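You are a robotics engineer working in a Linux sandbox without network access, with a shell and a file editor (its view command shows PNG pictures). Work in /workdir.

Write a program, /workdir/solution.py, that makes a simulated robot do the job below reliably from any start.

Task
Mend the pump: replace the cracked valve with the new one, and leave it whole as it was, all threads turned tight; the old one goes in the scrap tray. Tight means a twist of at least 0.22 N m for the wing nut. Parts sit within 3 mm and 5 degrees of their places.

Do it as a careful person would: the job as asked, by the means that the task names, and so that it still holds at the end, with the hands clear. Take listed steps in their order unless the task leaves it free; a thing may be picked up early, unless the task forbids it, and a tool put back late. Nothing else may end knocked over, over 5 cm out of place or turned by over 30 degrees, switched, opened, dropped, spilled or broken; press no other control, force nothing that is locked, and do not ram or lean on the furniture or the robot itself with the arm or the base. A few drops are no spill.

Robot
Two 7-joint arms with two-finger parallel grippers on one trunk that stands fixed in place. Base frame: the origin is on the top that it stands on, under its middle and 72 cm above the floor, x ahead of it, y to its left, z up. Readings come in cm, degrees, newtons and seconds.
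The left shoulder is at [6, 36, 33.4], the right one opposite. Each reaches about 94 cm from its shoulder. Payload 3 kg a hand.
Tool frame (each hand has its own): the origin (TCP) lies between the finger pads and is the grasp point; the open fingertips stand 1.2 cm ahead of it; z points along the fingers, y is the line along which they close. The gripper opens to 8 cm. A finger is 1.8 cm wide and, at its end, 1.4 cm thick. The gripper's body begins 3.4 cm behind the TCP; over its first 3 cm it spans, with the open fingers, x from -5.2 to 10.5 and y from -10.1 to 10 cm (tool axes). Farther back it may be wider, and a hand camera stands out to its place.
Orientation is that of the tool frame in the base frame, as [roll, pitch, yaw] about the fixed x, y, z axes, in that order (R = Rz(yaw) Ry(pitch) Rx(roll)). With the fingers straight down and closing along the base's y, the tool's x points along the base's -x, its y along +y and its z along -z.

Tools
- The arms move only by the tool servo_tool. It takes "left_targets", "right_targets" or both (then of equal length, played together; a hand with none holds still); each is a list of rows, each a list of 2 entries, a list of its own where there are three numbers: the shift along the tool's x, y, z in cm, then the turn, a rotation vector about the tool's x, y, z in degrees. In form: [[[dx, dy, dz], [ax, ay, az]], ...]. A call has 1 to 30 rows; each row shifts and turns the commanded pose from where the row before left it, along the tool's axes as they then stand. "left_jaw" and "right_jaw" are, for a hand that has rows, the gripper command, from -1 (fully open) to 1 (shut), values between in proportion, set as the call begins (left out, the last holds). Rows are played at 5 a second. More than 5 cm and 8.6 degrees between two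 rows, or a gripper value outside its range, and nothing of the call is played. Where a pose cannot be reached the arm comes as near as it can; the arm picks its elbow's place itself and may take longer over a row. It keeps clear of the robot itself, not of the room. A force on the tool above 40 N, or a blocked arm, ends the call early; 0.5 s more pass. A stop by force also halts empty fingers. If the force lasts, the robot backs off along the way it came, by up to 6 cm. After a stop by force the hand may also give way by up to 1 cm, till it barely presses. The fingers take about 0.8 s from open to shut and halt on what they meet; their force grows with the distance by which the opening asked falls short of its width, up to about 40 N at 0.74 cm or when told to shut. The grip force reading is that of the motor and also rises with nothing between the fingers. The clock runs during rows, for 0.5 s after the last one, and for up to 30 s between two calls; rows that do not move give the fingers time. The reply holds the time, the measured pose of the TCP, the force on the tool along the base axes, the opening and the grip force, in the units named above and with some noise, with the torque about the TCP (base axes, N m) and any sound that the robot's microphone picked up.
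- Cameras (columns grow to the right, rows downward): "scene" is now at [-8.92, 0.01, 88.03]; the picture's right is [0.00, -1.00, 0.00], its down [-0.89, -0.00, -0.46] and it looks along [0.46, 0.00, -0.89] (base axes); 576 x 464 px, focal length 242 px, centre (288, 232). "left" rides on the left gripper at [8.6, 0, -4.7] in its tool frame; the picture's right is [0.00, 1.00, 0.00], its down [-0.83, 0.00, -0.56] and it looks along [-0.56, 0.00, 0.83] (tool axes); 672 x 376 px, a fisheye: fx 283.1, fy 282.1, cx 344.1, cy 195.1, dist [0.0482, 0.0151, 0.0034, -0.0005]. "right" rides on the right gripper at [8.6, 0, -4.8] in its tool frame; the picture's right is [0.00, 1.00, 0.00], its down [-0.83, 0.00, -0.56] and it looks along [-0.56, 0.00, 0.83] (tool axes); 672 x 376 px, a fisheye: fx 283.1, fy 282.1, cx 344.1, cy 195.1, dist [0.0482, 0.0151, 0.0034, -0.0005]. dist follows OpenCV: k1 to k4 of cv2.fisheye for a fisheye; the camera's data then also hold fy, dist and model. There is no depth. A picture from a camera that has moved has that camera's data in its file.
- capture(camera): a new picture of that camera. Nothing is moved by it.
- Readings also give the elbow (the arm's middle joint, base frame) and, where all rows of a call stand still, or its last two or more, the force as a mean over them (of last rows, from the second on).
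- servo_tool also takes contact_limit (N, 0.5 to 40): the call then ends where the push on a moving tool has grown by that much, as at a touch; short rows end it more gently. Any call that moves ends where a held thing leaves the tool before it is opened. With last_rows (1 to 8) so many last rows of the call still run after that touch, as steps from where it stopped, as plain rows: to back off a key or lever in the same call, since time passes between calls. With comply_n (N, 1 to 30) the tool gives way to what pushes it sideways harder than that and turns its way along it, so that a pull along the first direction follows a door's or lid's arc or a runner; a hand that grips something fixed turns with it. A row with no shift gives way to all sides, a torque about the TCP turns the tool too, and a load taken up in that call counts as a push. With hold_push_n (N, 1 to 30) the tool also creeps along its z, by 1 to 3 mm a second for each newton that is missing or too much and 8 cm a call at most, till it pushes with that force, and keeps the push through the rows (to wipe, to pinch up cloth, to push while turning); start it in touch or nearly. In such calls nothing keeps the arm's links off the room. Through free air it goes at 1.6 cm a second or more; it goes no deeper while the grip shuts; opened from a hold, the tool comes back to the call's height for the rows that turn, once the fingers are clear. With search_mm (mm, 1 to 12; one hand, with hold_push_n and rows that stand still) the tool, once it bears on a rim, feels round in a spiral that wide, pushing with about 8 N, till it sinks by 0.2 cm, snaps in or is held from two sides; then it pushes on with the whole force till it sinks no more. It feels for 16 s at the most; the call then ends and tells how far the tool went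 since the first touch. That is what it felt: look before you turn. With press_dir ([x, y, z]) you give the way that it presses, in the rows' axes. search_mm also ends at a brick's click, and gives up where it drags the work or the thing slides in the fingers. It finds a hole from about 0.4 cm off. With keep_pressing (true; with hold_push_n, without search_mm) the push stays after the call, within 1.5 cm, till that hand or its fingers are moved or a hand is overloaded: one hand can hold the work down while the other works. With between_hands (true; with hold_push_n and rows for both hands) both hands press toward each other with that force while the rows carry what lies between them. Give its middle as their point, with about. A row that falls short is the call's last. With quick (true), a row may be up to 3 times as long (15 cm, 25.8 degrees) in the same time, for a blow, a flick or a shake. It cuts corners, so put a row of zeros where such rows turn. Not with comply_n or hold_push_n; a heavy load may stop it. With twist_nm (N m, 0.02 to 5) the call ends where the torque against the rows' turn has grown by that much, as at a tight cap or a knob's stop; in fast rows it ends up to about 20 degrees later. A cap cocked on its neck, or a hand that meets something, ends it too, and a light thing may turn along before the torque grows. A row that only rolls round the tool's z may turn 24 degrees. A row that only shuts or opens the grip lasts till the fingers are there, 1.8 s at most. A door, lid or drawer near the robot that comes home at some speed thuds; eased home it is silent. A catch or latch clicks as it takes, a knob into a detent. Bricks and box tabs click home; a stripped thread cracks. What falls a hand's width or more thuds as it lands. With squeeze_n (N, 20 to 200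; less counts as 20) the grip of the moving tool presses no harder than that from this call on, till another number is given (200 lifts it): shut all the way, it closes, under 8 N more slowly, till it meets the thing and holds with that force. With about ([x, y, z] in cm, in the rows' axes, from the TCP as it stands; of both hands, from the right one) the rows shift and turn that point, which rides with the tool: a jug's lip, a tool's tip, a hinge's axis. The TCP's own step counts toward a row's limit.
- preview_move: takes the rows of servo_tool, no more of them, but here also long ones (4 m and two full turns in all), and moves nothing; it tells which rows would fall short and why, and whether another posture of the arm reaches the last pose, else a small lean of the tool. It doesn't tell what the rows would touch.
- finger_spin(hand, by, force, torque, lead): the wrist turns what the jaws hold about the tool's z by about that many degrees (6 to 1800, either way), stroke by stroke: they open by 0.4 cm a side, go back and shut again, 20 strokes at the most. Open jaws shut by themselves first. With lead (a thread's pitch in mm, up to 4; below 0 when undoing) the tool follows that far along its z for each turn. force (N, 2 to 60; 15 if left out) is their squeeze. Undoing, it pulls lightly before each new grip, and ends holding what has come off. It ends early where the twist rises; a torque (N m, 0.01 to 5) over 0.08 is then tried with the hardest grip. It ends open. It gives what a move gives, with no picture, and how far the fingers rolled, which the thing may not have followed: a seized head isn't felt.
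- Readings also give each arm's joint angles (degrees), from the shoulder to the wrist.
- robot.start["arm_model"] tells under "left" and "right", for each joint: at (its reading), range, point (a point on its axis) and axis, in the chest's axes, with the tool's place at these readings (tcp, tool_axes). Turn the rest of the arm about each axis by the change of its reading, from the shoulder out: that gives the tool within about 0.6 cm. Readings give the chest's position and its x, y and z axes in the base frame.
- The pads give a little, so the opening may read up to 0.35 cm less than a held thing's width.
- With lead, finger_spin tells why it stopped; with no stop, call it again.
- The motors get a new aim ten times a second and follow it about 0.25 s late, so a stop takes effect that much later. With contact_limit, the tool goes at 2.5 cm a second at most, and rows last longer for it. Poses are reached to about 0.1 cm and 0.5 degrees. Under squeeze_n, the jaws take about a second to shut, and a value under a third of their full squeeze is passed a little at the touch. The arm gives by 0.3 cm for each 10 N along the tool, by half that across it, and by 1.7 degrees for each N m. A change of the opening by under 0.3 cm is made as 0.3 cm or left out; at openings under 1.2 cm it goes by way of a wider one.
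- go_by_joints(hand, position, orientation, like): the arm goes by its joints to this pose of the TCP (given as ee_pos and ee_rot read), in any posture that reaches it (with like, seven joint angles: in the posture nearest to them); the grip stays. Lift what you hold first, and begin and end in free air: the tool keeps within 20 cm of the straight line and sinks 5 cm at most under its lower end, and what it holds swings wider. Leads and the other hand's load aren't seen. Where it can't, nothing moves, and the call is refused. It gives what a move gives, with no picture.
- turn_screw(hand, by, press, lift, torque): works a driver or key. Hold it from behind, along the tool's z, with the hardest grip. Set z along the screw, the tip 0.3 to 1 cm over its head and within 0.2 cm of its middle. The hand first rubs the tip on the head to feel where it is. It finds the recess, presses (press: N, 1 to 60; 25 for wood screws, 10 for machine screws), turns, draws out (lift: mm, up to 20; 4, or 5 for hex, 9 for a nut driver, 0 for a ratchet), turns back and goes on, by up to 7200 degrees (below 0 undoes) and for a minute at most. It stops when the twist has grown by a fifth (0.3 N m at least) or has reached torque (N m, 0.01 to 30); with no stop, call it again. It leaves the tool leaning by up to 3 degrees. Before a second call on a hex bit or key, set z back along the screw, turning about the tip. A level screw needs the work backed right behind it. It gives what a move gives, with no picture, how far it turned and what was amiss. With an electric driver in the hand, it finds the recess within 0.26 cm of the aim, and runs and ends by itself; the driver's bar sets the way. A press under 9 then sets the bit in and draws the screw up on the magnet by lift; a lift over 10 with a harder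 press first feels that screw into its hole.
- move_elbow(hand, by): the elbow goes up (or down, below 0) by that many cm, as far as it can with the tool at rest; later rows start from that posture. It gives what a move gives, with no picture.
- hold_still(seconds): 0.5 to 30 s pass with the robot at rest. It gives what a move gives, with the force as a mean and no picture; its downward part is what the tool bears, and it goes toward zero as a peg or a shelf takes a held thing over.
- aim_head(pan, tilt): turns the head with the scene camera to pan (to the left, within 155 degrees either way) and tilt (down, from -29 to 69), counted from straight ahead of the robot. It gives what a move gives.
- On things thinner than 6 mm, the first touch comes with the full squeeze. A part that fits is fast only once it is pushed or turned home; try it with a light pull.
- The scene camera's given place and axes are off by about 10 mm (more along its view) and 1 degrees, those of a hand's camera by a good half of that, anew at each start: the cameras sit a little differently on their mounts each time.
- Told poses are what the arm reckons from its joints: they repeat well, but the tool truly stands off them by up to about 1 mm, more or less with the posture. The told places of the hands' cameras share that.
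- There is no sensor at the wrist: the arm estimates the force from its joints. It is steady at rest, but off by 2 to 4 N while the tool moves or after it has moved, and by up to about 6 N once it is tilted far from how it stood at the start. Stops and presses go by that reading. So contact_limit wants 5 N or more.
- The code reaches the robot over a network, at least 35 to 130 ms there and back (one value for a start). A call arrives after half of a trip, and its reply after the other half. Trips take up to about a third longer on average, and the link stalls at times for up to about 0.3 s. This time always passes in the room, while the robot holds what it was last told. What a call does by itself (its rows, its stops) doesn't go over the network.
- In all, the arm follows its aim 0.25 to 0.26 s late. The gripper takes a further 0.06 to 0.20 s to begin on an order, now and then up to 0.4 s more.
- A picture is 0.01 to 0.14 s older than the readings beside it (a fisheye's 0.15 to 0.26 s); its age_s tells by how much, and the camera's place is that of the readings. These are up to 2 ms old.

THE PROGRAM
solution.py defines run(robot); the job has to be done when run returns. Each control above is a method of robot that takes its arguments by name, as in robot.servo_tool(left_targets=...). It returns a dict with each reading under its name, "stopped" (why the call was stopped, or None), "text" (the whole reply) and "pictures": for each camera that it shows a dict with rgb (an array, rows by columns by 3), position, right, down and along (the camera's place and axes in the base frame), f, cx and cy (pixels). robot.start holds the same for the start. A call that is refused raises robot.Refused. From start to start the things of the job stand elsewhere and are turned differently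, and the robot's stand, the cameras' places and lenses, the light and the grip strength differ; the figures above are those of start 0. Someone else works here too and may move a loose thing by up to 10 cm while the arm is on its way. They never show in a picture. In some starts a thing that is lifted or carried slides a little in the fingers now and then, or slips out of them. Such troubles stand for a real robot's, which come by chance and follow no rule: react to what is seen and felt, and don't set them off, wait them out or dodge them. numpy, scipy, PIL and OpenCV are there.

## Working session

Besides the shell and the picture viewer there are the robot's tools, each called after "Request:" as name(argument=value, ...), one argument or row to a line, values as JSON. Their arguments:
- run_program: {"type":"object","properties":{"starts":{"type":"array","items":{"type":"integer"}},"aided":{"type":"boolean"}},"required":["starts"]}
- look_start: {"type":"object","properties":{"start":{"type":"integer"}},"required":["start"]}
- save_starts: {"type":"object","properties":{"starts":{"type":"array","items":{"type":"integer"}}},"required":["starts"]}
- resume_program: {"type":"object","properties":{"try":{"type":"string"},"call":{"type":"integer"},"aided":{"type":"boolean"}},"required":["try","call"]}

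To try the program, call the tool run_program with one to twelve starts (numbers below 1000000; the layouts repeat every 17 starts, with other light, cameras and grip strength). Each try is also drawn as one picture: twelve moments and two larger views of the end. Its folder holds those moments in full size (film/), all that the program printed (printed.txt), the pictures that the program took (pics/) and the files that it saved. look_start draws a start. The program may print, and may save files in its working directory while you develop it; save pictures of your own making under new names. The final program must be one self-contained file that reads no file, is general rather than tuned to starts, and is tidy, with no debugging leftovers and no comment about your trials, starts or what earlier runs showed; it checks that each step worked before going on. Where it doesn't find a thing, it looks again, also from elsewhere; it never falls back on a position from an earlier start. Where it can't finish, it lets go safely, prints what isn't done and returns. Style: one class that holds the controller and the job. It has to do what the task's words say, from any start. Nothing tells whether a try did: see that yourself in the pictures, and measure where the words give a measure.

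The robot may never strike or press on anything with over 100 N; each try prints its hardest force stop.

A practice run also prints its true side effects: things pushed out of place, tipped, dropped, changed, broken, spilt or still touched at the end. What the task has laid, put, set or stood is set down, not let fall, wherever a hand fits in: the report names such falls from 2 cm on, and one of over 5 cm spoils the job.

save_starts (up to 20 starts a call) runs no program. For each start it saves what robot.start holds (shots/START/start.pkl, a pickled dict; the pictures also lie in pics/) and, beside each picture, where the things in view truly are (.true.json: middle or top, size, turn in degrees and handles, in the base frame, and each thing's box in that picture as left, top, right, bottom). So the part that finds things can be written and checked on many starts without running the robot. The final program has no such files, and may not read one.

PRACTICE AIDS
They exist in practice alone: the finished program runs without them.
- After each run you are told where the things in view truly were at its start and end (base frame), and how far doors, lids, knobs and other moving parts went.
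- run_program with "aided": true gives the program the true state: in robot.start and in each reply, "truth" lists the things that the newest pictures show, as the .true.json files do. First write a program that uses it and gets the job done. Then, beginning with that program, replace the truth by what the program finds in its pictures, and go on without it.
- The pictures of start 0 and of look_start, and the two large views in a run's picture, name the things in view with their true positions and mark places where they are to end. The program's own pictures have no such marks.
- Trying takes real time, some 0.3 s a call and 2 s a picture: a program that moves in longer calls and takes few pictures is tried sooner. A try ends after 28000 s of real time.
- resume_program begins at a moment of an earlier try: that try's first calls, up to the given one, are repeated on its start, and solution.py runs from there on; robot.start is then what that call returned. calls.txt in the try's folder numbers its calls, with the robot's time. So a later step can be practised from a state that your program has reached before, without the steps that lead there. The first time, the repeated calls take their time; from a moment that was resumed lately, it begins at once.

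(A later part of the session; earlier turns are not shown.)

```bash
cd /workdir; cat dev/mock.py; cat dev/off.py; cat dev/lib.py; cat dev/show.py; cat dev/lg.sh; cat dev/t_slit.py
```

```text
"""kinematic mock: checks planning only"""
import sys,json,pickle,time,traceback
exec(''.join(open(f'/workdir/src/{n}.py').read() for n in ('a_shapes','b_vision','c_arm','d_job')))
np.set_printoptions(precision=1,suppress=True,linewidth=200)
def things(i):
    d={}
    for t in json.load(open(f'/workdir/shots/{i}/pics/000_scene.true.json'))['things']: d.setdefault(t['name'],t)
    return d
class Robot:
    class Refused(Exception): pass
    def __init__(s,i):
        s.start=pickle.load(open(f'/workdir/shots/{i}/start.pkl','rb')); s.q=np.array(s.start['right_joint angles']); s.ql=s.start['left_joint angles']; s.w=8; s.t=0; s.lim=np.array(s.start['arm_model']['right']['range']); s.next_w=0
    def out(s,stopped=None):
        T=link_frames(s.q)[8]
        return {'right_ee_pos':T[:3,3],'right_ee_rot':Rotation.from_matrix(T[:3,:3]).as_euler('xyz',degrees=True),'right_joint angles':s.q,'left_joint angles':s.ql,'right_grip_width':s.w,'stopped':stopped,'text':'','right_contact_force':[0,0,0],'right_ft_torque':[0,0,0]}
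    def servo_tool(s,right_targets,right_jaw=None,**k):
        T=link_frames(s.q)[8]; assert len(right_targets)<=30
        for a,b in right_targets:
            assert np.linalg.norm(a)<=5 and np.linalg.norm(b)<=8.6,(a,b)
            T=T@pose(*a,*b); s.q=follow(s.q[None],T[None],s.lim,4)[0][0]; s.t+=.2
        s.t+=.6
        if right_jaw is not None: s.w=max(4*(1-right_jaw),s.next_w if right_jaw==1 else 0)
        return s.out()
    def preview_move(s,**k): return {'text':'ok'}
    def hold_still(s,**k): s.t+=.5; return s.out()
    def move_elbow(s,hand,by):
        T=link_frames(s.q)[8]; q0=s.q
        s.q=level(s.q,s.lim); s.t+=2; return s.out()
    def go_by_joints(s,hand,position,orientation,like):
        if hand=='left': s.ql=like
        else: s.q=np.array(like); s.nj=getattr(s,'nj',0)+1
        s.t+=3; return s.out()
def level(q,lim):
    T=link_frames(q)[8]
    for k in range(40):
        c=np.array([q+d*np.array([-1,0,1,0,0,0,0]) for d in(-3,0,3)]); c,ok=follow(c,np.array([T]*3),lim,5)
        j=np.argmax(np.where(ok,link_frames(c)[:,4,2,3],-9)); q=c[j]
        if j==1: break
    return q
class M(PumpMender):
    def __init__(s,i):
        super().__init__(Robot(i)); s.d=things(i); s.i=i; s.log=[]
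    def look(s,camera='right'): return None
    def survey(s):
        d=s.d; s.place_pump(pose(*d['pump plunger']['centre'][:2],0,rz=90)); s.park_left_arm()
        for yaw in (70,160,115):
            above=s.places['foot'][:3,3]
            s.reach([[hand_at(above+(0,0,34),yaw+turn)@pose(x=back)] for back in(4,8,12) for turn in(0,-15,15)],0.5*np.arange(9),8.0)
        s.places['leaflet']=pose(*d['leaflet']['centre'][:2],0,rz=d['leaflet']['yaw']+180); s.places['new valve']=pose(*d['new valve']['centre'][:2]); s.places['tray']=pose(*d['scrap']['top'][:2],0,rz=d['scrap']['yaw'])
        s.bare=lattice((10,27,0),1)+(34,-17,0)
    def sight_pump(s,v): pass
    def sight_load(s,v): pass
    def sight_fitted(s,name,v): return s.places[name]
    def sight(s,name,*a): return s.places[name]
    def take(s,name,goal):
        s.robot.next_w=PARTS[name].width; super().take(name,goal); s.robot.next_w=0
    def tighten(s,name): s.go_to_nut(name)
    def reach(s,routes,costs,opening,touching=(),**k):
        t=time.time(); import inspect; who=inspect.stack()[1].function
        i=super().reach(routes,costs,opening,touching,**k); g=routes[i][-1]
        r=s.rehearse(s.joints[None],[routes[i]],opening,touching).min()
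        s.log.append(f'   {who:10s} {str(s.held):9s} {g[:3,3]} yaw {heading(g)%360:.0f} lean {twist(inv(hand_at((0,0,0),heading(g)))@g)[3:5]} room {r:.1f} q {s.joints.round()} t {s.robot.t:.0f} cpu {time.time()-t:.1f}')
        s.q3=max(getattr(s,'q3',0),abs(s.joints[2])); s.worst=min(getattr(s,'worst',9),r)
        if '-v' in sys.argv: print(s.log.pop(),flush=True)
        return i
if __name__=='__main__':
    verbose='-v' in sys.argv
    for i in [int(a) for a in sys.argv[1:] if a!='-v']:
        m=M(i)
        try:
            for w,f in m.steps(): f()
            print(i,'ok',round(m.robot.t),'worst',round(m.worst,1),'reposes',getattr(m.robot,'nj',0),'qmax3',round(m.q3))
        except RuntimeError as e: print(i,'FAIL',e,[f.name for f in traceback.extract_tb(e.__traceback__)][2:]); m.log=m.log if verbose else m.log[-2:]; print('\n'.join(m.log)); continue
        if verbose: print('\n'.join(m.log))
"""offline: the real class on saved pictures"""
exec(open('/workdir/dev/lib.py').read()); exec(open('/workdir/src/d_job.py').read())
LAST=[]
_locate=locate
def locate(*a):
    t=time.time(); r=_locate(*a); LAST.append((r,time.time()-t)); return r
def last():
    (T,sc,sh),t=LAST[-1]; return f'{twist(T)[[0,1,2,5]].round(2)} tilt {tilt_of(T):.1f} sc {sc:.2f} sh {sh:.2f} {t:.1f}s'
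class Still:
    def __init__(s,start): s.start=start
    def capture(s,camera): return {}
    def hold_still(s,**k): return {}
_m=None
def mender(st=None):
    global _m
    import copy
    if _m is None: _m=PumpMender(Still(L('/workdir/shots/0/start.pkl')))
    m=copy.copy(_m); m.mounts={'scene':np.eye(4),'right':np.eye(4)}; m.table_tints={}; m.places={}; m.fitted=list(_m.fitted)
    if st: m.state=dict(st)
    return m
def from_view(path):
    v,d=V(path); m=mender(); m.__dict__.update(d['state']); T=d['tool']
    m.state={'right_ee_pos':T[:3,3],'right_ee_rot':Rotation.from_matrix(T[:3,:3]).as_euler('xyz',degrees=True),'right_joint angles':d['q'],'left_joint angles':d['ql'],'right_grip_width':d['width'],'pictures':{d['name']:d['lens']}}
    return m,m.look(d['name']),d
def from_shot(i):
    m=mender(L(f'/workdir/shots/{i}/start.pkl')); d=things(i); view=m.find_pump(); rough=m.places['foot']; exact=pose(*d['pump plunger']['centre'][:2],rz=90); m.place_pump(exact)
    seen,true=(unit(apply(inv(view.camera)@f,(0,0,12))) for f in(rough,exact)); turn=pose(0,0,0,*np.degrees(np.cross(seen,true)))
    return m,view._replace(camera=view.camera@turn),d
import pickle,json,sys,glob,time
exec(''.join(open(f'/workdir/src/{n}.py').read() for n in ('a_shapes','b_vision','c_arm')))
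np.set_printoptions(precision=2,suppress=True,linewidth=200)
def L(p): return pickle.load(open(p,'rb'))
def told(p):
    T=np.eye(4); T[:3,:3]=Rotation.from_matrix(np.column_stack([p['right'],p['down'],p['along']])).as_matrix(); T[:3,3]=p['position']; return T
def grid(*spans):
    return np.stack(np.meshgrid(*spans,indexing='ij'),-1).reshape(-1,len(spans))
def mkview(p,mount=np.eye(4),clouds=(),table=None):
    im=cv2.GaussianBlur(p['rgb'].astype(np.float32),(0,0),0.6); C=told(p)@mount
    v=View(p,C,im,None,(),shadow_mask(p,C,clouds))
    if table is None:
        cells,seen=in_sight(v,grid(np.arange(0,46,1.),np.arange(-40,20,1.),[0]))
        table=np.median(tints(im[cells][seen]),0)
    return v._replace(colours=colour_chances(im,table,25 if 'dist' in p else 7)),table
def draw(v,items,s=2,col=(255,0,255)):
    im=cv2.resize(v.lens['rgb'][:,:,::-1],None,fx=s,fy=s,interpolation=cv2.INTER_CUBIC)
    for model,T in items:
        ln=outline(model,T,v,3/s*1.5); P=apply(T,ln.points); px,_=project(v.lens,apply(inv(v.camera),P))
        for u in px[in_sight(v,P)[1]]: cv2.circle(im,tuple(np.round(((u+.5)*s-.5)*16).astype(int)),10,col,-1,cv2.LINE_AA,4)
    return im
PAL={'table':(180,200,200),'green':(0,200,0),'wood':(30,80,140),'brass':(0,230,255),'orange':(0,120,255),'rust':(0,0,200),'rubber':(120,0,120),'steel':(255,120,0),'paper':(255,255,255)}
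def classes(v): return sum(v.colours[k][...,None]*np.array(c) for k,c in PAL.items() if k in v.colours).astype(np.uint8)
def montage(ims,cols,out='/tmp/a.png'):
    H=max(i.shape[0] for i in ims); W=max(i.shape[1] for i in ims); M=np.zeros((H*((len(ims)+cols-1)//cols),W*cols,3),np.uint8)
    for k,i in enumerate(ims): M[H*(k//cols):H*(k//cols)+i.shape[0],W*(k%cols):W*(k%cols)+i.shape[1]]=i
    cv2.imwrite(out,M)
def things(i):
    d={}
    for t in json.load(open(f'/workdir/shots/{i}/pics/000_scene.true.json'))['things']: d.setdefault(t['name'],t)
    return d
PUMP=MODELS['foot']+placed(MODELS['barrel'],pose(z=5.4))+placed(MODELS['plunger'],pose(z=9.9))
def robot_clouds(st):
    out=list(MAST)
    for h,M in(('right',np.eye(4)),('left',MIRROR)):
        c=ball_centres(M@link_frames(st[h+'_joint angles'])); out+=[p+r*BALL_CORNERS for p,r,l in zip(c,BALL_RADIUS,BALL_LINK)]
    return out
def clouds(model,T): return [apply(T,p.corners) for p in model]
def spots(x0,x1,y0,y1,s): return grid(np.arange(x0,x1+.01,s),np.arange(y0,y1+.01,s),[0])
def toolT(p):
    T=np.eye(4); T[:3,:3]=p['tool'][1]; T[:3,3]=p['tool'][0]; return T
def finger_clouds(tool,w): return [apply(tool@pose(rz=a)@pose(y=w/2),q.corners) for a in(0,180) for q in MODELS['finger']]
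def cube(h,s,hz=0): return grid(np.arange(-h,h+.001,s),np.arange(-h,h+.001,s),np.arange(-hz,hz+.001,s))
def V(path):
    d=L(path); p=d['lens']; im=cv2.GaussianBlur(p['rgb'].astype(np.float32),(0,0),0.6)
    v=View(p,d['camera'],im,None,d['robot'],shadow_mask(p,d['camera'],d['robot']))
    t=d['state']['table_tints'][d['name']]
    return v._replace(colours=colour_chances(im,t,25 if 'dist' in p else 7)),d
"""show.py run n[:x0,y0,x1,y1] ...: saved views with the fits drawn"""
exec(open('/workdir/dev/lib.py').read())
ims=[]
for a in sys.argv[2:]:
    run,a=(a.split('/') if '/' in a else (sys.argv[1],a))
    n,*box=a.split(':'); v,d=V(f'/workdir/runs/{run}/view_{n}.pkl'); v=v._replace(hidden=v.hidden&False)
    items=[(MODELS[m],o[0]) for m,f,o in d['fits'] if m in MODELS]
    if box and box[0]=='f':
        c=project(v.lens,apply(inv(v.camera),apply(items[-1][1],(0,0,1))))[0]; box=[int(c[0])-60,int(c[1])-50,int(c[0])+60,int(c[1])+50]
    elif box: box=[int(x) for x in box[0].split(',')]
    s=max(1,int(500/(box[2]-box[0]))) if box else 1
    im=draw(v,items,s)
    if box: im=im[max(box[1],0)*s:box[3]*s,max(box[0],0)*s:box[2]*s]
    cv2.putText(im,n,(5,20),0,.6,(0,0,255),2); ims.append(im)
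montage(ims,3 if ims[0].shape[1]<600 else 2)
#!/bin/bash
# lg.sh run from to [width]: log lines between two call numbers
awk -v a=$2 -v b=$3 '{ if ($0 ~ /^#[0-9]+ /) {n=substr($1,2)+0} else if ($1 ~ /^view_/) {n=substr($1,6)+0}; if (n>=a && n<=b) print }' /workdir/runs/$1/log.txt | sed -e 's/the commanded pose is now the measured one//; s/(right hand)//; s/ scrap\[[^ ]*//; s/ tray\[[^ ]*//; s/, /,/g; s/  */ /g; s/reach<reach</reach</' | cut -c1-${4:-200}
exec(open('/workdir/dev/off.py').read())
ims=[]
for p in sorted(glob.glob('/workdir/runs/014_*/view_*.pkl')):
    d=L(p)
    if d['name']!='right': continue
    for m,f,(T,sc,sh) in d['fits'][:1]:
        if m!='new valve': continue
        v,_=V(p); T,_,sh=fit(MODELS[m],T,[v],(.3,.3,.05,.3,.3,.01)); t=[t for t in d['truth'] if t['name']==m][0]
        T=pose(*T[:3,3],rz=t['yaw']+180); a=np.radians(np.arange(360)); r=np.arange(1.3,2.5,0.02)[:,None]
        P=np.stack([r*np.cos(a),r*np.sin(a),0.34+0*r*a],-1); px=project(v.lens,apply(inv(v.camera)@T,P))[0].astype(np.float32)
        im=cv2.resize(cv2.remap(v.lens['rgb'][:,:,::-1],px,None,cv2.INTER_CUBIC),None,fx=2,fy=1.5); cv2.putText(im,p[-20:-4]+f' {sh:.2f}',(300,12),0,.4,(255,255,255),1); ims.append(im)
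        for k in range(0,720,60): im[:6,k]=255
montage(ims[:10],1)
```

```bash
cd /workdir; ls runs; for r in runs/014_*; do n=$(grep -n "left the tool\|slipped" $r/log.txt | head -1 | cut -d: -f1); [ -n "$n" ] && { echo "== $r"; sed -n "$((n-5)),$((n+1))p" $r/log.txt | sed -e 's/the commanded pose is now the measured one//; s/, /,/g; s/  */ /g' | cut -c1-230; }; done
```

```text
002_start1
003_start0
004_start0
005_start0
006_start0
007_start0
008_start1
008_start12
008_start14
008_start4
009_start0
009_start17
009_start34
009_start51
010_start0
010_start17
010_start34
010_start51
011_start0
011_start17
011_start34
013_start1
014_start0
014_start11
014_start12
014_start13
014_start15
014_start2
014_start3
014_start4
014_start7
014_start8
015_start11
016_start11
== runs/014_start12
#109 167.8 move<take<pull_out 1 p[17.06,26.32,24.14] r[-180.0,9.9,-33.8] F[-0.8,-0.4,1.0] w3.2 g0.1 q[ 74 18 4 109 10 50 -75] 
#110 169.6 move<take<pull_out 3 {'contact_limit': 12} p[17.11,26.39,21.17] r[-180.0,9.9,-34.3] F[-0.4,-0.7,0.0] w3.2 g0.0 q[ 76 21 2 110 12 46 -76] 
#111 170.7 take<pull_out<remove 1 {'right_jaw': 1} p[17.09,26.38,21.18] r[-180.0,9.9,-34.3] F[-0.6,-1.1,0.6] w1.55 g26.8 q[ 76 21 2 110 12 46 -76] 
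#112 171.9 pull_out<remove<go 3 {'contact_limit': 8} p[17.09,26.38,22.21] r[-180.0,9.9,-34.3] F[-0.1,-1.0,0.0] w1.55 g27.1 q[ 76 20 2 110 12 47 -75] 
#113 172.8 move<pull_out<remove 2 p[17.07,26.35,25.18] r[-179.9,9.8,-34.3] F[-0.6,0.5,-0.8] w1.55 g26.6 q[ 76 17 2 109 11 51 -74] 
#115 174.7 reach<reach<set_down 18 p[27.21,14.35,25.16] r[-179.7,10.1,-34.2] F[-0.7,0.3,1.4] w0.0 g21.2 q[ 66 4 -1 126 14 48 -90] STOP stopped in row 6 (right hand): the held thing left the tool; heard: thud | stopped in row 6 (ri
!!! RuntimeError('the far nut slipped out of the fingers') ['remove:1118','put_aside:934','set_down:918','reach:1245','reach:672','travel:557','play:549']
== runs/014_start13
 pump [16.91 20.03 -0. 0.01 -0. 90.21] 
#137 214.9 move<take<pull_out 7 p[16.97,20.07,21.3] r[-179.6,0.0,-47.9] F[-0.6,0.8,0.3] w7.96 g0.0 q[ 73 12 6 121 -2 46 -52] 
#138 216.8 move<take<pull_out 4 {'contact_limit': 12} p[16.97,19.96,18.32] r[179.9,0.2,-47.8] F[-0.7,0.0,1.9] w7.96 g0.0 q[ 73 15 6 122 -2 42 -52] 
#139 218.5 take<pull_out<remove 1 {'right_jaw': 1} p[16.97,19.96,18.33] r[179.9,0.2,-47.9] F[-0.6,-0.1,1.9] w6.14 g43.5 q[ 73 15 6 122 -2 42 -52] 
#140 220.6 pull_out<remove<go 7 {'contact_limit': 25} p[16.93,19.95,20.92] r[-180.0,0.1,-47.8] F[1.1,-0.2,-6.5] w6.14 g44.5 q[ 72 13 7 122 -2 46 -52] 
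#141 222.0 move<pull_out<remove 8 p[17.0,20.03,27.09] r[179.8,-0.1,-47.9] F[-0.8,-0.4,-0.3] w0.41 g0.0 q[ 72 8 8 118 -1 54 -52] STOP stopped in row 4 (right hand): the held thing left the tool; stopped in row 4 (right hand): the h
!!! RuntimeError('the hand did not get where it should (stopped in row 4 (right hand): the held thing left the tool; )') ['remove:1112','pull_out:981','move:554','travel:560']
== runs/014_start3
#72 118.3 move<take<pull_out 1 p[12.08,8.57,24.12] r[179.9,0.1,157.2] F[0.2,0.7,-0.1] w3.2 g0.1 q[ 79 -9 3 144 1 45 105] 
#73 120.1 move<take<pull_out 3 {'contact_limit': 12} p[11.98,8.59,21.16] r[-179.8,-0.3,157.8] F[-2.4,0.4,1.1] w3.2 g0.1 q[ 79 -6 4 145 1 41 104] 
#74 121.3 take<pull_out<remove 1 {'right_jaw': 1} p[11.97,8.59,21.16] r[-179.8,-0.3,157.8] F[-2.7,0.3,1.3] w1.58 g31.7 q[ 79 -6 4 145 1 41 104] 
#75 122.6 pull_out<remove<go 3 {'contact_limit': 8} p[11.99,8.56,22.22] r[-179.8,-0.3,157.8] F[-0.6,3.2,-1.4] w1.58 g32.0 q[ 78 -7 4 145 1 42 104] 
#76 123.6 move<pull_out<remove 2 p[11.97,8.53,25.21] r[-179.8,-0.3,157.8] F[-1.3,-0.1,-1.5] w1.58 g32.1 q[ 78 -10 4 143 2 47 103] 
#78 126.2 reach<reach<set_down 13 p[32.9,0.79,25.24] r[-179.8,-0.4,157.7] F[-1.0,1.0,0.2] w0.0 g25.1 q[ 68 -10 -14 142 -3 48 78] STOP stopped in row 8 (right hand): the held thing left the tool; heard: thud | stopped in row 8 (rig
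!!! RuntimeError('the near nut slipped out of the fingers') ['remove:1118','put_aside:934','set_down:918','reach:1245','reach:672','travel:557','play:549']
```

```bash
cd /workdir; cat dev/exp2.py | head -120; cat dev/t_load0.py | head -40
```

```text
LEAST_SCORE, LEAST_SHARE = 0.1, 0.3
class Dev(Dev):
    def twist_test(s, name, limit):
        s.call('capture', camera='right')
        seat = s.places['foot'] @ PARTS[name].seat
        t = min((t for t in s.state['truth'] if t['name'] == 'wing nut'), key=lambda t: abs(t['centre'][1] - seat[1, 3]))
        nut = pose(*seat[:2, 3], 18.9, rz=t['yaw'])
        yaws = [0, 180, 20, 200, -20, 160]
        grips = [hand_at((0, 0, 1.5), y) for y in yaws]
        i = s.reach([s.descent(nut @ g, 4) + [nut @ g @ pose(rz=a) for a in (30, 60, 90)] for g in grips], range(6), 3.2, s.fitted)
        s.settle(up(nut @ grips[i], 4)); s.move(nut @ grips[i], 1.0, contact_limit=12)
        s.play([s.tool], right_jaw=1)
        s.call('hold_still', seconds=0.5); t0 = s.state['right_ft_torque']; log('   T0', t0)
        for k in range(15):
            s.play([s.tool @ pose(rz=6)] * 3)
            s.call('capture', camera='right')
            tr = [t for t in s.state['truth'] if t['name'] in ('wing nut', 'pump barrel')]
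            log('   T', s.state['right_ft_torque'], [(t['centre'], t['yaw']) for t in tr])
            if s.state['right_ft_torque'][2] > limit: break
        s.set_jaws(3.2); s.rise(4); s.look()
    def exp(s):
        for _ in range(3):
            for name in NUTS[::-1]:
                try: s.twist_test(name, 0.7)
                except RuntimeError as e: log('!!', e)
    def steps(s): return [('exp', s.exp)]
    def attempt(s, what, step): step(); return True
exec(open('/workdir/dev/off.py').read())
CEN={'plunger':(0,0,8.03),'barrel':(0,3.05,7.25),'near nut':(0,0,1.175),'far nut':(0,0,1.175),'old valve':(0,0,1.05),'new valve':(0,0,1.05)}
TN={'plunger':'pump plunger','barrel':'pump barrel','near nut':'wing nut','far nut':'wing nut','old valve':'cracked valve','new valve':'new valve'}
def cases():
    for p in sorted(glob.glob('/workdir/runs/01[45]_*/view_*.pkl'),key=lambda p:(p.split('/')[3],int(p.split('_')[-1][:-4]))):
        d=L(p); h=d['state']['held']
        if h and d['name']=='right' and any(f[0]!='tray' for f in d['fits']): yield p,d,h
def truth(d,h,T):
    c=apply(T,CEN[h]); t=min((t for t in d['truth'] if t['name']==TN[h]),key=lambda t:np.linalg.norm(t['centre']-c)); return t,d['tool'][:3,:3].T@(c-t['centre'])
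if __name__=='__main__':
  for p,d,h in cases():
    e=d['tool']@inv(d['state']['grip']); f=d['fits'][0][2]; t,a=truth(d,h,e); _,b=truth(d,h,f[0])
    print(p[18:-4].replace('_start','_').replace('view_',''),h[:8].ljust(8),'exp-true',a.round(1),'fit-true',b.round(1),f'tilt true {t["tilt"]} exp {tilt_of(e):.0f} fit {tilt_of(f[0]):.0f} sc {f[1]:.2f} sh {f[2]:.2f}')
```

```bash
cd /workdir; grep -h "note push" runs/014_start*/log.txt runs/015*/log.txt runs/016*/log.txt | sed 's/  */ /g' | cut -c1-150 | head -50; echo; grep -h "   T" runs/016*/log.txt | sed 's/  */ /g; s/, /,/g' | cut -c1-150 | head -45
```

```text
 note push [ 1.2 -0.3 0.1 -0.01 0.04 -0.1 ] -0.12599310086719825 [ 16.66 10.9 21.46 127.28 127.28 -0.44]
 note push [-1.3 -0.2 0.4 -0.04 0.06 -0.14] -0.11029377204189289 [ 16.71 10.89 21.46 127.28 127.28 -0.44]
 note push [-4.6 -0.2 0.7 -0.05 0.1 -0.17] -0.0664502605325645 [ 16.76 10.89 21.45 -127.23 -127.23 0.56]
 note push [-7.6 -0.1 0.5 -0.04 0.09 -0.19] -0.019577369357360874 [ 16.87 10.89 21.46 -127.23 -127.23 0.56]
 note push [-0.2 1.8 0.7 0.03 0.19 -0.06] -0.048811267695385935 [ 17.37 10.9 21.49 127.28 127.28 -0.44]
 note push [-2.2 3.2 0.1 0.05 0.19 -0.09] -0.0261557792343948 [ 17.46 10.88 21.49 -127.12 -127.34 0.56]
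 note push [-1.1 2.7 0.4 -0.03 0.19 -0.06] -0.01652120178324175 [ 17.7 10.88 21.49 127.17 127.39 -0.44]
 note push [-1.1 2.4 0. -0.04 0.26 -0.09] -0.04347575301068419 [ 17.91 10.89 21.48 127.28 127.28 -0.44]
 note push [ 0.3 3.9 -0.2 0.05 0.1 -0.04] -0.0010629714531869144 [ 18.17 10.9 21.5 -127.23 -127.23 0.33]
 note push [ 0.4 4.8 0.3 -0.1 0.09 -0.04] 0.016349969759160733 [ 18.36 10.9 21.52 -127.23 -127.23 0.33]
 note push [ 0. 4.9 0.2 0.05 0.12 -0.12] -0.043975663285106464 [ 18.55 10.87 21.53 -127.23 -127.23 0.33]
 note push [-1.1 3.3 0.5 0.08 0.1 -0.08] -0.00019209932835677346 [ 18.69 10.83 21.51 127.28 127.28 -0.44]
 note push [ 0.5 -1.1 -0.4 0.08 0.08 0.05] 0.0814910975419601 [ 14.99 19.64 21.51 147.35 -103.18 0.26]
 note push [ 0.8 -0.8 -0.6 0.28 0.1 0.1 ] 0.13104934116169814 [ 14.88 19.73 21.51 147.35 -103.18 0.26]
 note push [ 1.6 -4. 1. 0.17 0.07 0.03] 0.14155971958699126 [ 14.88 19.85 21.53 147.13 -103.4 0.39]
 note push [ 2.6 -6.8 1.8 0.09 0.04 -0.07] 0.11714717398681027 [ 14.85 19.95 21.52 146.94 -103.46 0.64]
 note push [ 4. -8.2 2.4 -0.11 0.05 -0.22] 0.016863521019782057 [ 14.83 20.04 21.53 146.85 -103.59 0.64]
 note push [ 4.4 -9.6 2.5 0.04 0.1 -0.11] 0.155936957127129 [ 14.81 20.25 21.54 146.85 -103.59 0.64]
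 note push [ 6.4 -10.3 2.3 0.04 0.03 -0.15] 0.14543891484692714 [ 14.83 20.38 21.52 146.71 -103.69 0.77]
 note push [ 4.1 -8. 1. 0.03 0.22 -0.16] 0.06615205900704477 [ 14.64 20.6 21.46 146.85 -103.59 0.64]
 note push [ 3.5 -9.1 1.3 0. 0.17 -0.17] 0.07389995453081788 [ 14.61 20.77 21.46 146.85 -103.59 0.64]
 note push [ 2.2 -5.3 -0.1 0. 0.19 -0.09] 0.05877286132681339 [ 14.38 21.07 21.45 147.01 -103.32 0.42]
 note push [ 0.4 -1.9 -0.8 0.14 0.14 -0.1 ] -0.047832181129404024 [ 14.29 21.4 21.53 147.22 -103.27 0.39]
 note push [ 0.5 -1.9 -0.3 0.25 0.19 -0.07] -0.017911890036841578 [ 14.24 21.62 21.54 147.26 -103.31 0.26]
 note push [-0.4 1.5 -3.2 -0.24 -0.1 -0.08] -0.04616685757867337 [ 14.11 9.43 21.58 6.91 -179.87 -0. ]
 note push [ 0.1 4.6 -4. 0. -0.15 -0.08] 0.01219838555613853 [ 14.11 9.34 21.46 -6.91 179.76 -0.46]
 note push [-0.6 11.8 -5.3 -0.03 -0.16 -0.14] 0.09705729344948563 [ 14.06 9.29 21.48 -6.75 179.77 0.01]
 note push [-1.1 13.1 -5.8 0.04 -0.15 -0.24] 0.022985437874566805 [ 14.04 9.22 21.48 -6.75 179.78 0.16]
 note push [-1.1 15. -7.2 0.04 -0.17 -0.22] 0.08046280977543002 [ 14.05 9.12 21.53 -6.75 179.78 0.32]
 note push [-1. 15.5 -6.5 0.12 -0.2 -0.29] 0.031752129650758965 [ 14.14 8.93 21.57 -6.75 179.68 0.48]
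 note push [-0.4 16.6 -3.6 -0.04 -0.16 -0.22] 0.12963067700186937 [ 14.19 8.75 21.59 -6.75 179.68 0.48]
 note push [ 4.8 6.4 -2.5 -0.19 0.12 -0.23] -0.07332619622378422 [ 14.25 8.17 21.56 -6.91 179.76 -0.31]
 note push [ 4. 6.4 -3. -0.28 0.19 -0.2 ] -0.03502313017196734 [ 14.29 7.95 21.57 -6.91 179.76 -0.46]
 note push [ 3.4 3.7 -2.1 -0.06 -0.04 -0.17] -0.060164727544857244 [ 14.32 7.75 21.57 -6.91 179.76 -0.46]
 note push [ 4.8 3.7 -1.2 -0.16 0.02 -0.2 ] -0.06944509313553693 [ 14.33 7.56 21.55 -6.91 179.76 -0.46]
 note push [ 4.3 2.6 -0.8 -0.03 -0.01 -0.22] -0.1071815237431247 [ 14.39 7.32 21.52 -6.91 179.76 -0.46]

 T0 [0.17,0.03,-0.02]
 T [0.02,0.0,0.01] [([14.0,15.1,12.7],-90.0),([17.0,21.4,20.2],-65.0),([17.0,8.6,20.1],-103.0)]
 T [0.0,0.08,0.08] [([14.0,15.1,12.7],-90.0),([17.0,21.4,20.2],-71.0),([17.0,8.6,20.1],-103.0)]
 T [-0.08,0.09,-0.05] [([14.0,15.1,12.7],-90.0),([17.0,21.4,20.2],-77.0),([17.0,8.6,20.1],-103.0)]
 T [0.08,0.16,-0.03] [([14.0,15.1,12.7],-90.0),([17.0,21.4,20.2],-83.0)]
 T [0.15,0.19,0.03] [([14.0,15.1,12.7],-90.0),([17.0,21.4,20.2],-89.0)]
 T [0.1,0.09,-0.06] [([14.0,15.1,12.7],-90.0),([17.0,21.4,20.2],-95.0)]
 T [0.13,0.1,0.07] [([14.0,15.1,12.7],-90.0),([17.0,21.4,20.2],-101.0),([17.0,8.6,20.1],-103.0)]
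 T [0.07,0.01,-0.05] [([14.0,15.1,12.7],-90.0),([17.0,21.4,20.1],-107.0),([17.0,8.6,20.1],-103.0)]
 T [0.04,0.05,0.11] [([14.0,15.1,12.7],-90.0),([17.0,21.4,20.1],-113.0),([17.0,8.6,20.1],-103.0)]
 T [0.06,0.01,0.0] [([14.0,15.1,12.7],-90.0),([17.0,21.4,20.1],-119.0),([17.0,8.6,20.1],-103.0)]
 T [0.11,-0.04,0.13] [([14.0,15.1,12.7],-90.0),([17.0,21.4,20.1],-125.0),([17.0,8.6,20.1],-103.0)]
 T [0.09,-0.08,-0.03] [([14.0,15.1,12.7],-90.0),([17.0,21.4,20.1],-131.0),([17.0,8.6,20.1],-103.0)]
 T [0.02,-0.1,-0.05] [([14.0,15.1,12.7],-90.0),([17.0,21.4,20.1],-137.0),([17.0,8.6,20.1],-103.0)]
 T [0.17,-0.14,-0.11] [([14.0,15.1,12.7],-90.0),([17.0,21.4,20.1],-143.0),([17.0,8.6,20.1],-103.0)]
 T [0.1,0.04,-0.05] [([14.0,15.1,12.7],-90.0),([17.0,21.4,20.1],-149.0),([17.0,8.6,20.1],-103.0)]
 T0 [0.16,0.11,0.12]
 T [0.08,0.02,-0.03] [([14.0,15.1,12.7],-90.0),([17.0,21.4,20.1],-149.0),([17.0,8.6,20.1],-109.0)]
 T [0.02,0.08,0.04] [([14.0,15.1,12.7],-90.0),([17.0,21.4,20.1],-149.0),([17.0,8.6,20.1],-115.0)]
 T [-0.05,0.03,-0.02] [([14.0,15.1,12.7],-90.0),([17.0,21.4,20.1],-149.0),([17.0,8.6,20.1],-121.0)]
 T [-0.01,0.01,-0.07] [([14.0,15.1,12.7],-90.0),([17.0,21.4,20.1],-149.0),([17.0,8.6,20.1],-127.0)]
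 T [0.04,-0.03,0.06] [([14.0,15.1,12.7],-90.0),([17.0,21.4,20.1],-149.0),([17.0,8.6,20.1],-133.0)]
 T [0.01,-0.07,0.02] [([14.0,15.1,12.7],-90.0),([17.0,21.4,20.1],-149.0),([17.0,8.6,20.1],-139.0)]
 T [-0.07,0.2,0.01] [([14.0,15.1,12.7],-90.0),([17.0,21.4,20.1],-149.0),([17.0,8.6,20.1],-145.0)]
 T [-0.07,0.18,0.02] [([14.0,15.1,12.7],-90.0),([17.0,21.4,20.1],-149.0),([17.0,8.6,20.1],-151.0)]
 T [-0.07,0.23,0.08] [([14.0,15.1,12.7],-90.0),([17.0,21.4,20.1],-149.0),([17.0,8.6,20.1],-157.0)]
 T [0.04,0.12,0.01] [([14.0,15.1,12.7],-90.0),([17.0,21.4,20.1],-149.0),([17.0,8.6,20.1],-163.0)]
 T [0.03,0.1,0.1] [([14.0,15.1,12.7],-90.0),([17.0,21.4,20.1],-149.0),([17.0,8.6,20.1],-169.0)]
 T [0.01,0.05,-0.02] [([14.0,15.1,12.7],-90.0),([17.0,21.4,20.1],-149.0),([17.0,8.6,20.1],-175.0)]
 T [0.13,0.08,0.08] [([14.0,15.0,12.7],-90.0),([17.0,21.4,20.1],-149.0),([17.0,8.6,20.1],179.0)]
 T [0.06,0.07,0.02] [([13.9,15.0,12.7],-89.0),([17.0,21.4,20.1],-149.0),([17.0,8.6,20.1],173.0)]
 T [0.22,0.15,0.1] [([14.0,15.0,12.7],-89.0),([17.0,21.4,20.1],-149.0),([17.0,8.6,20.1],167.0)]
 T0 [-0.1,0.02,0.01]
 T [-0.1,0.03,-0.04] [([14.0,15.0,12.7],-89.0),([17.0,21.4,20.1],-155.0),([17.0,8.6,20.1],167.0)]
 T [0.09,0.04,0.06] [([14.0,15.0,12.7],-90.0),([17.0,21.4,20.1],-161.0),([17.0,8.6,20.1],167.0)]
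 T [-0.04,0.13,0.11] [([14.0,15.0,12.7],-90.0),([17.0,21.4,20.1],-167.0),([17.0,8.6,20.1],167.0)]
 T [0.03,0.14,-0.03] [([14.0,15.0,12.7],-90.0),([17.0,21.4,20.1],-173.0),([17.0,8.6,20.1],167.0)]
 T [0.09,0.07,0.13] [([14.0,15.0,12.7],-90.0),([17.0,21.4,20.1],-179.0),([17.0,8.6,20.1],167.0)]
 T [0.03,0.17,0.09] [([14.0,15.0,12.7],-90.0),([17.0,21.4,20.1],175.0),([17.0,8.6,20.1],167.0)]
 T [0.04,0.09,0.08] [([14.0,15.0,12.7],-90.0),([17.0,21.4,20.1],169.0),([17.0,8.6,20.1],167.0)]
 T [-0.17,-0.11,0.05] [([14.0,15.0,12.7],-90.0),([17.0,21.4,20.1],164.0),([17.0,8.6,20.1],167.0)]
 T [0.05,-0.03,0.07] [([14.0,15.1,12.7],-90.0),([17.0,21.4,20.1],158.0),([17.0,8.6,20.1],167.0)]
 T [0.03,0.01,0.13] [([14.0,15.1,12.7],-90.0),([17.0,21.4,20.1],152.0),([17.0,8.6,20.1],167.0)]
 T [-0.03,-0.09,0.1] [([14.0,15.1,12.7],-90.0),([17.0,21.4,20.1],147.0),([17.0,8.6,20.1],167.0)]
 T [-0.08,-0.29,-0.07] [([14.0,15.1,12.7],-90.0),([17.0,21.4,20.1],141.0),([17.0,8.6,20.1],167.0)]
```

```bash
cd /workdir; cat dev/exp1.py; grep -v "^#\|view_\|locate\|pump \[" runs/015*/log.txt | sed 's/  */ /g; s/, /,/g' | cut -c1-170 | head -70
```

```text
class Dev(Dev):
    def run_down(s, name, z):
        hand, nut = s.go_to_nut(name)
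        start = s.dip(hand, nut)
        s.crank(hand, start, start - (nut[2, 3] - z) / 0.125 - 0.15, 15)
        s.rise(4.0); s.set_jaws(3.2)
        s.look()
    def twist_test(s, name, limit):
        hand, nut = s.go_to_nut(name); s.set_jaws(3.2)
        yaws = [0, 180, 20, 200, -20, 160]
        grips = [hand_at((0, 0, 1.5), y) for y in yaws]
        i = s.reach([s.descent(nut @ g, 4) for g in grips], range(6), 3.2, s.fitted)
        s.settle(up(nut @ grips[i], 4)); s.move(nut @ grips[i], 1.0, contact_limit=12)
        s.play([s.tool], right_jaw=1)
        s.call('hold_still', seconds=0.5); t0 = s.state['right_ft_torque']; log('   T0', t0)
        for k in range(12):
            s.play([s.tool @ pose(rz=6)] * 3)
            s.call('capture', camera='right')
            tr = [t for t in s.state['truth'] if t['name'] in ('wing nut', 'pump barrel')]
            log('   T', s.state['right_ft_torque'], [(t['centre'], t['yaw']) for t in tr])
            if s.state['right_ft_torque'][2] - t0[2] > limit: break
        s.set_jaws(3.2); s.rise(4); s.look()
    def exp(s):
        for name in NUTS:
            s.pick(name, [s.pump_grips[name]], [0]); s.insert(); s.run_down(name, 19.0)
        for _ in range(3):
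            for name in NUTS:
                try: s.twist_test(name, 0.45)
                except RuntimeError as e: log('!!', e)
    def steps(s): return [('exp', s.exp)]
    def attempt(s, what, step): step(); return True
 reach [34.14 -0.01 1.5 ] yaw 181 lean [-0. -0.] room 2.2 of 1 cpu 0.4
 reach [16.95 8.61 21.11] yaw 180 lean [0.11 0. ] room 3.6 of 3 cpu 0.2
 load expected at [ 16.82 8.66 23.58 -0.01 0.15 165.32]
 load moved in hand by [-0.01 0.06 0.03 1.04 -3.19 -0.08]
 load expected at [ 16.97 8.54 21.39 -0.09 0.13 165.44]
 load moved in hand by [ 0.12 0.03 -0.12 -0.69 0.77 0.63]
 reach [14.89 6.7 21.5 ] yaw 270 lean [ 0. -0.] room 2.4 of 216 cpu 0.8
 reach [37.95 6.83 1.5 ] yaw 104 lean [-0.01 -0.01] room 2.2 of 1 cpu 0.3
 reach [17.01 21.51 21.09] yaw 103 lean [-0.01 0. ] room 3.2 of 3 cpu 0.2
 load expected at [17.07 21.5 23.62 -0.18 0.11 88.03]
 load moved in hand by [ 0.01 0.07 -0.08 0.14 -1.73 0.2 ]
 load expected at [17.05 21.47 21.44 0.17 0.02 87.72]
 load moved in hand by [-0.02 -0.02 0.03 -0.3 3.02 0.08]
 load expected at [16.96 21.5 21.34 -0.01 -0.29 87.41]
 load moved in hand by [ 0.28 0.06 -0.13 0.44 -3.87 0.08]
 load expected at [17.01 21.54 21.33 -0.2 0.14 87.49]
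 load moved in hand by [-0.06 0. 0.08 0.76 -2.72 2.14]
 reach [18.35 24.07 21.5 ] yaw 110 lean [-0. 0.] room 2.2 of 216 cpu 0.5
 reach [14.89 6.78 21.5 ] yaw 270 lean [ 0. -0.] room 2.4 of 216 cpu 0.6
 reach [17. 8.69 20.52] yaw 112 lean [ 0.01 -0.07] room 2.1 of 6 cpu 0.4
 T0 [0.07,0.06,-0.15]
 T [0.1,0.04,0.05] [([14.0,15.1,12.7],-90.0),([17.0,21.4,20.2],75.0),([17.0,8.6,20.2],106.0)]
 T [0.11,0.07,-0.1] [([14.0,15.1,12.7],-90.0),([17.0,21.4,20.2],75.0),([17.0,8.6,20.2],100.0)]
 T [-0.04,0.14,0.07] [([14.0,15.1,12.7],-90.0),([17.0,21.4,20.2],75.0),([17.0,8.6,20.2],94.0)]
 T [0.08,0.09,0.06] [([14.0,15.1,12.7],-90.0),([17.0,21.4,20.2],75.0),([17.0,8.6,20.2],88.0)]
 T [0.0,0.19,0.1] [([14.0,15.1,12.7],-90.0),([17.0,21.4,20.2],75.0),([17.0,8.6,20.2],82.0)]
 T [0.14,-0.01,-0.2] [([14.0,15.1,12.7],-90.0),([17.0,21.4,20.2],75.0),([17.0,8.6,20.2],76.0)]
 T [-0.04,0.0,-0.11] [([14.0,15.1,12.7],-90.0),([17.0,21.4,20.2],75.0),([17.0,8.6,20.2],70.0)]
 T [-0.05,-0.13,-0.05] [([14.0,15.1,12.7],-90.0),([17.0,21.4,20.2],75.0),([17.0,8.6,20.2],64.0)]
 T [0.09,-0.14,-0.01] [([14.0,15.1,12.7],-90.0),([17.0,21.4,20.2],75.0),([17.0,8.6,20.2],58.0)]
 T [0.17,-0.06,-0.16] [([14.0,15.1,12.7],-90.0),([17.0,21.4,20.2],75.0),([17.0,8.6,20.2],52.0)]
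 T [0.07,-0.09,-0.03] [([14.0,15.1,12.7],-90.0),([17.0,21.4,20.2],75.0),([17.0,8.6,20.2],46.0)]
 T [0.2,0.03,0.01] [([14.0,15.1,12.7],-90.0),([17.0,21.4,20.2],75.0),([17.0,8.6,20.2],40.0)]
 reach [18.36 24.04 21.5 ] yaw 110 lean [-0. 0.] room 2.2 of 216 cpu 0.7
 reach [17. 21.52 20.48] yaw 261 lean [-0.01 -0.01] room 1.1 of 6 cpu 0.3
 T0 [-0.02,0.12,0.0]
 T [-0.03,0.15,-0.07] [([14.0,15.1,12.7],-90.0),([17.0,21.4,20.2],73.0),([17.0,8.6,20.2],40.0)]
 T [-0.01,0.18,-0.11] [([14.0,15.1,12.7],-90.0),([17.0,21.4,20.2],68.0),([17.0,8.6,20.2],40.0)]
 T [0.09,0.16,0.0] [([14.0,15.1,12.7],-90.0),([17.0,21.4,20.2],62.0),([17.0,8.6,20.2],40.0)]
 T [0.01,0.08,-0.08] [([14.0,15.1,12.7],-90.0),([17.0,21.4,20.2],56.0),([17.0,8.6,20.2],40.0)]
 T [-0.11,0.09,-0.16] [([14.0,15.1,12.7],-90.0),([17.0,21.4,20.2],50.0),([17.0,8.6,20.2],40.0)]
 T [-0.06,0.15,-0.04] [([14.0,15.1,12.7],-90.0),([17.0,21.4,20.2],44.0),([17.0,8.6,20.2],40.0)]
 T [0.0,0.29,0.02] [([14.0,15.1,12.7],-90.0),([17.0,21.4,20.2],38.0),([17.0,8.6,20.2],40.0)]
 T [0.17,0.02,-0.14] [([14.0,15.1,12.7],-90.0),([17.0,21.4,20.2],32.0),([17.0,8.6,20.2],40.0)]
 T [0.04,0.07,-0.07] [([14.0,15.1,12.7],-90.0),([17.0,21.4,20.2],26.0),([17.0,8.6,20.2],40.0)]
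 T [0.25,0.1,-0.06] [([14.0,15.1,12.7],-90.0),([17.0,21.4,20.2],20.0),([17.0,8.6,20.2],40.0)]
 T [-0.04,0.13,-0.05] [([14.0,15.1,12.7],-90.0),([17.0,21.4,20.2],15.0),([17.0,8.6,20.2],40.0)]
 T [0.08,0.0,-0.11] [([14.0,15.1,12.7],-90.0),([17.0,21.4,20.2],8.0),([17.0,8.6,20.2],40.0)]
 reach [19.09 10.66 21.5 ] yaw 90 lean [-0. 0.] room 2.8 of 216 cpu 0.7
 reach [16.94 8.73 20.4 ] yaw 221 lean [ 0.02 -0.02] room 2.1 of 6 cpu 0.3
 T0 [-0.01,-0.07,-0.02]
 T [0.07,0.09,-0.05] [([14.0,15.1,12.7],-90.0),([17.0,21.4,20.2],8.0),([17.0,8.6,20.2],35.0)]
 T [0.06,-0.03,-0.07] [([14.0,15.1,12.7],-90.0),([17.0,21.4,20.2],8.0),([17.0,8.6,20.2],29.0)]
 T [0.16,0.03,0.01] [([14.0,15.1,12.7],-90.0),([17.0,21.4,20.2],8.0),([17.0,8.6,20.2],23.0)]
 T [-0.01,0.01,-0.07] [([14.0,15.1,12.7],-90.0),([17.0,21.4,20.2],8.0),([17.0,8.6,20.2],17.0)]
 T [0.09,0.08,-0.1] [([14.0,15.1,12.7],-90.0),([17.0,21.4,20.2],8.0),([17.0,8.6,20.2],11.0)]
 T [0.02,-0.06,0.0] [([14.0,15.1,12.7],-90.0),([17.0,21.4,20.2],8.0),([17.0,8.6,20.2],5.0)]
 T [0.12,0.05,-0.05] [([14.0,15.1,12.7],-90.0),([17.0,21.4,20.2],8.0),([17.0,8.6,20.2],-1.0)]
 T [0.07,0.05,-0.09] [([14.0,15.1,12.7],-90.0),([17.0,21.4,20.2],8.0),([17.0,8.6,20.2],-7.0)]
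 T [0.02,0.08,0.11] [([14.0,15.1,12.7],-90.0),([17.0,21.4,20.2],8.0),([17.0,8.6,20.2],-13.0)]
 T [0.0,-0.06,0.0] [([14.0,15.1,12.7],-90.0),([17.0,21.4,20.2],8.0),([17.0,8.6,20.2],-19.0)]
 T [-0.06,0.21,0.16] [([14.0,15.1,12.7],-90.0),([17.0,21.4,20.2],8.0),([17.0,8.6,20.2],-25.0)]
 T [-0.05,0.25,-0.02] [([14.0,15.1,12.7],-90.0),([17.0,21.4,20.2],8.0),([17.0,8.6,20.1],-31.0)]
 reach [18.28 24.06 21.5 ] yaw 110 lean [0. 0.] room 2.2 of 216 cpu 0.8
 reach [16.99 21.54 20.43] yaw 193 lean [0. 0.02] room 1.2 of 6 cpu 0.4
 T0 [0.17,0.23,0.0]
 T [0.21,0.1,0.0] [([14.0,15.1,12.7],-90.0),([17.0,21.4,20.2],6.0),([17.0,8.6,20.1],-31.0)]
 T [0.06,0.26,0.05] [([14.0,15.1,12.7],-90.0),([17.0,21.4,20.2],0.0),([17.0,8.6,20.1],-31.0)]
 T [0.12,0.07,0.1] [([14.0,15.1,12.7],-90.0),([17.0,21.4,20.2],-6.0),([17.0,8.6,20.1],-31.0)]
 T [-0.06,0.03,0.01] [([14.0,15.1,12.7],-90.0),([17.0,21.4,20.2],-12.0),([17.0,8.6,20.1],-31.0)]
```

```bash
cd /workdir; dev/lg.sh 014_start13 141 175 220 | head -40; ls runs/014_start13 | head -8; ls runs/014_start13/film
```

```text
#141 222.0 move<pull_out<remove 8 p[17.0,20.03,27.09] r[179.8,-0.1,-47.9] F[-0.8,-0.4,-0.3] w0.41 g0.0 q[ 72 8 8 118 -1 54 -52] STOP stopped in row 4 : the held thing left the tool; stopped in row 4 (right hand): the hel
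!!! RuntimeError('the hand did not get where it should (stopped in row 4 : the held thing left the tool; )') ['remove:1112','pull_out:981','move:554','travel:560']
#142 223.7 <module><_run_code<_run_module_as_main 5 p[16.95,19.98,35.25] r[179.8,-0.2,-47.9] F[-1.3,0.3,0.7] w0.0 g34.0 q[ 71 3 8 112 -1 66 -53] 
END 223.7 cpu 15.851570046 MB 237
calls.txt
film
film.png
log.txt
pics
printed.txt
snap_0.pkl
snap_131.pkl
00_0s.png
01_14s.png
02_27s.png
03_50s.png
04_69s.png
05_89s.png
06_102s.png
07_123s.png
08_145s.png
09_177s.png
10_199s.png
11_224s.png
```

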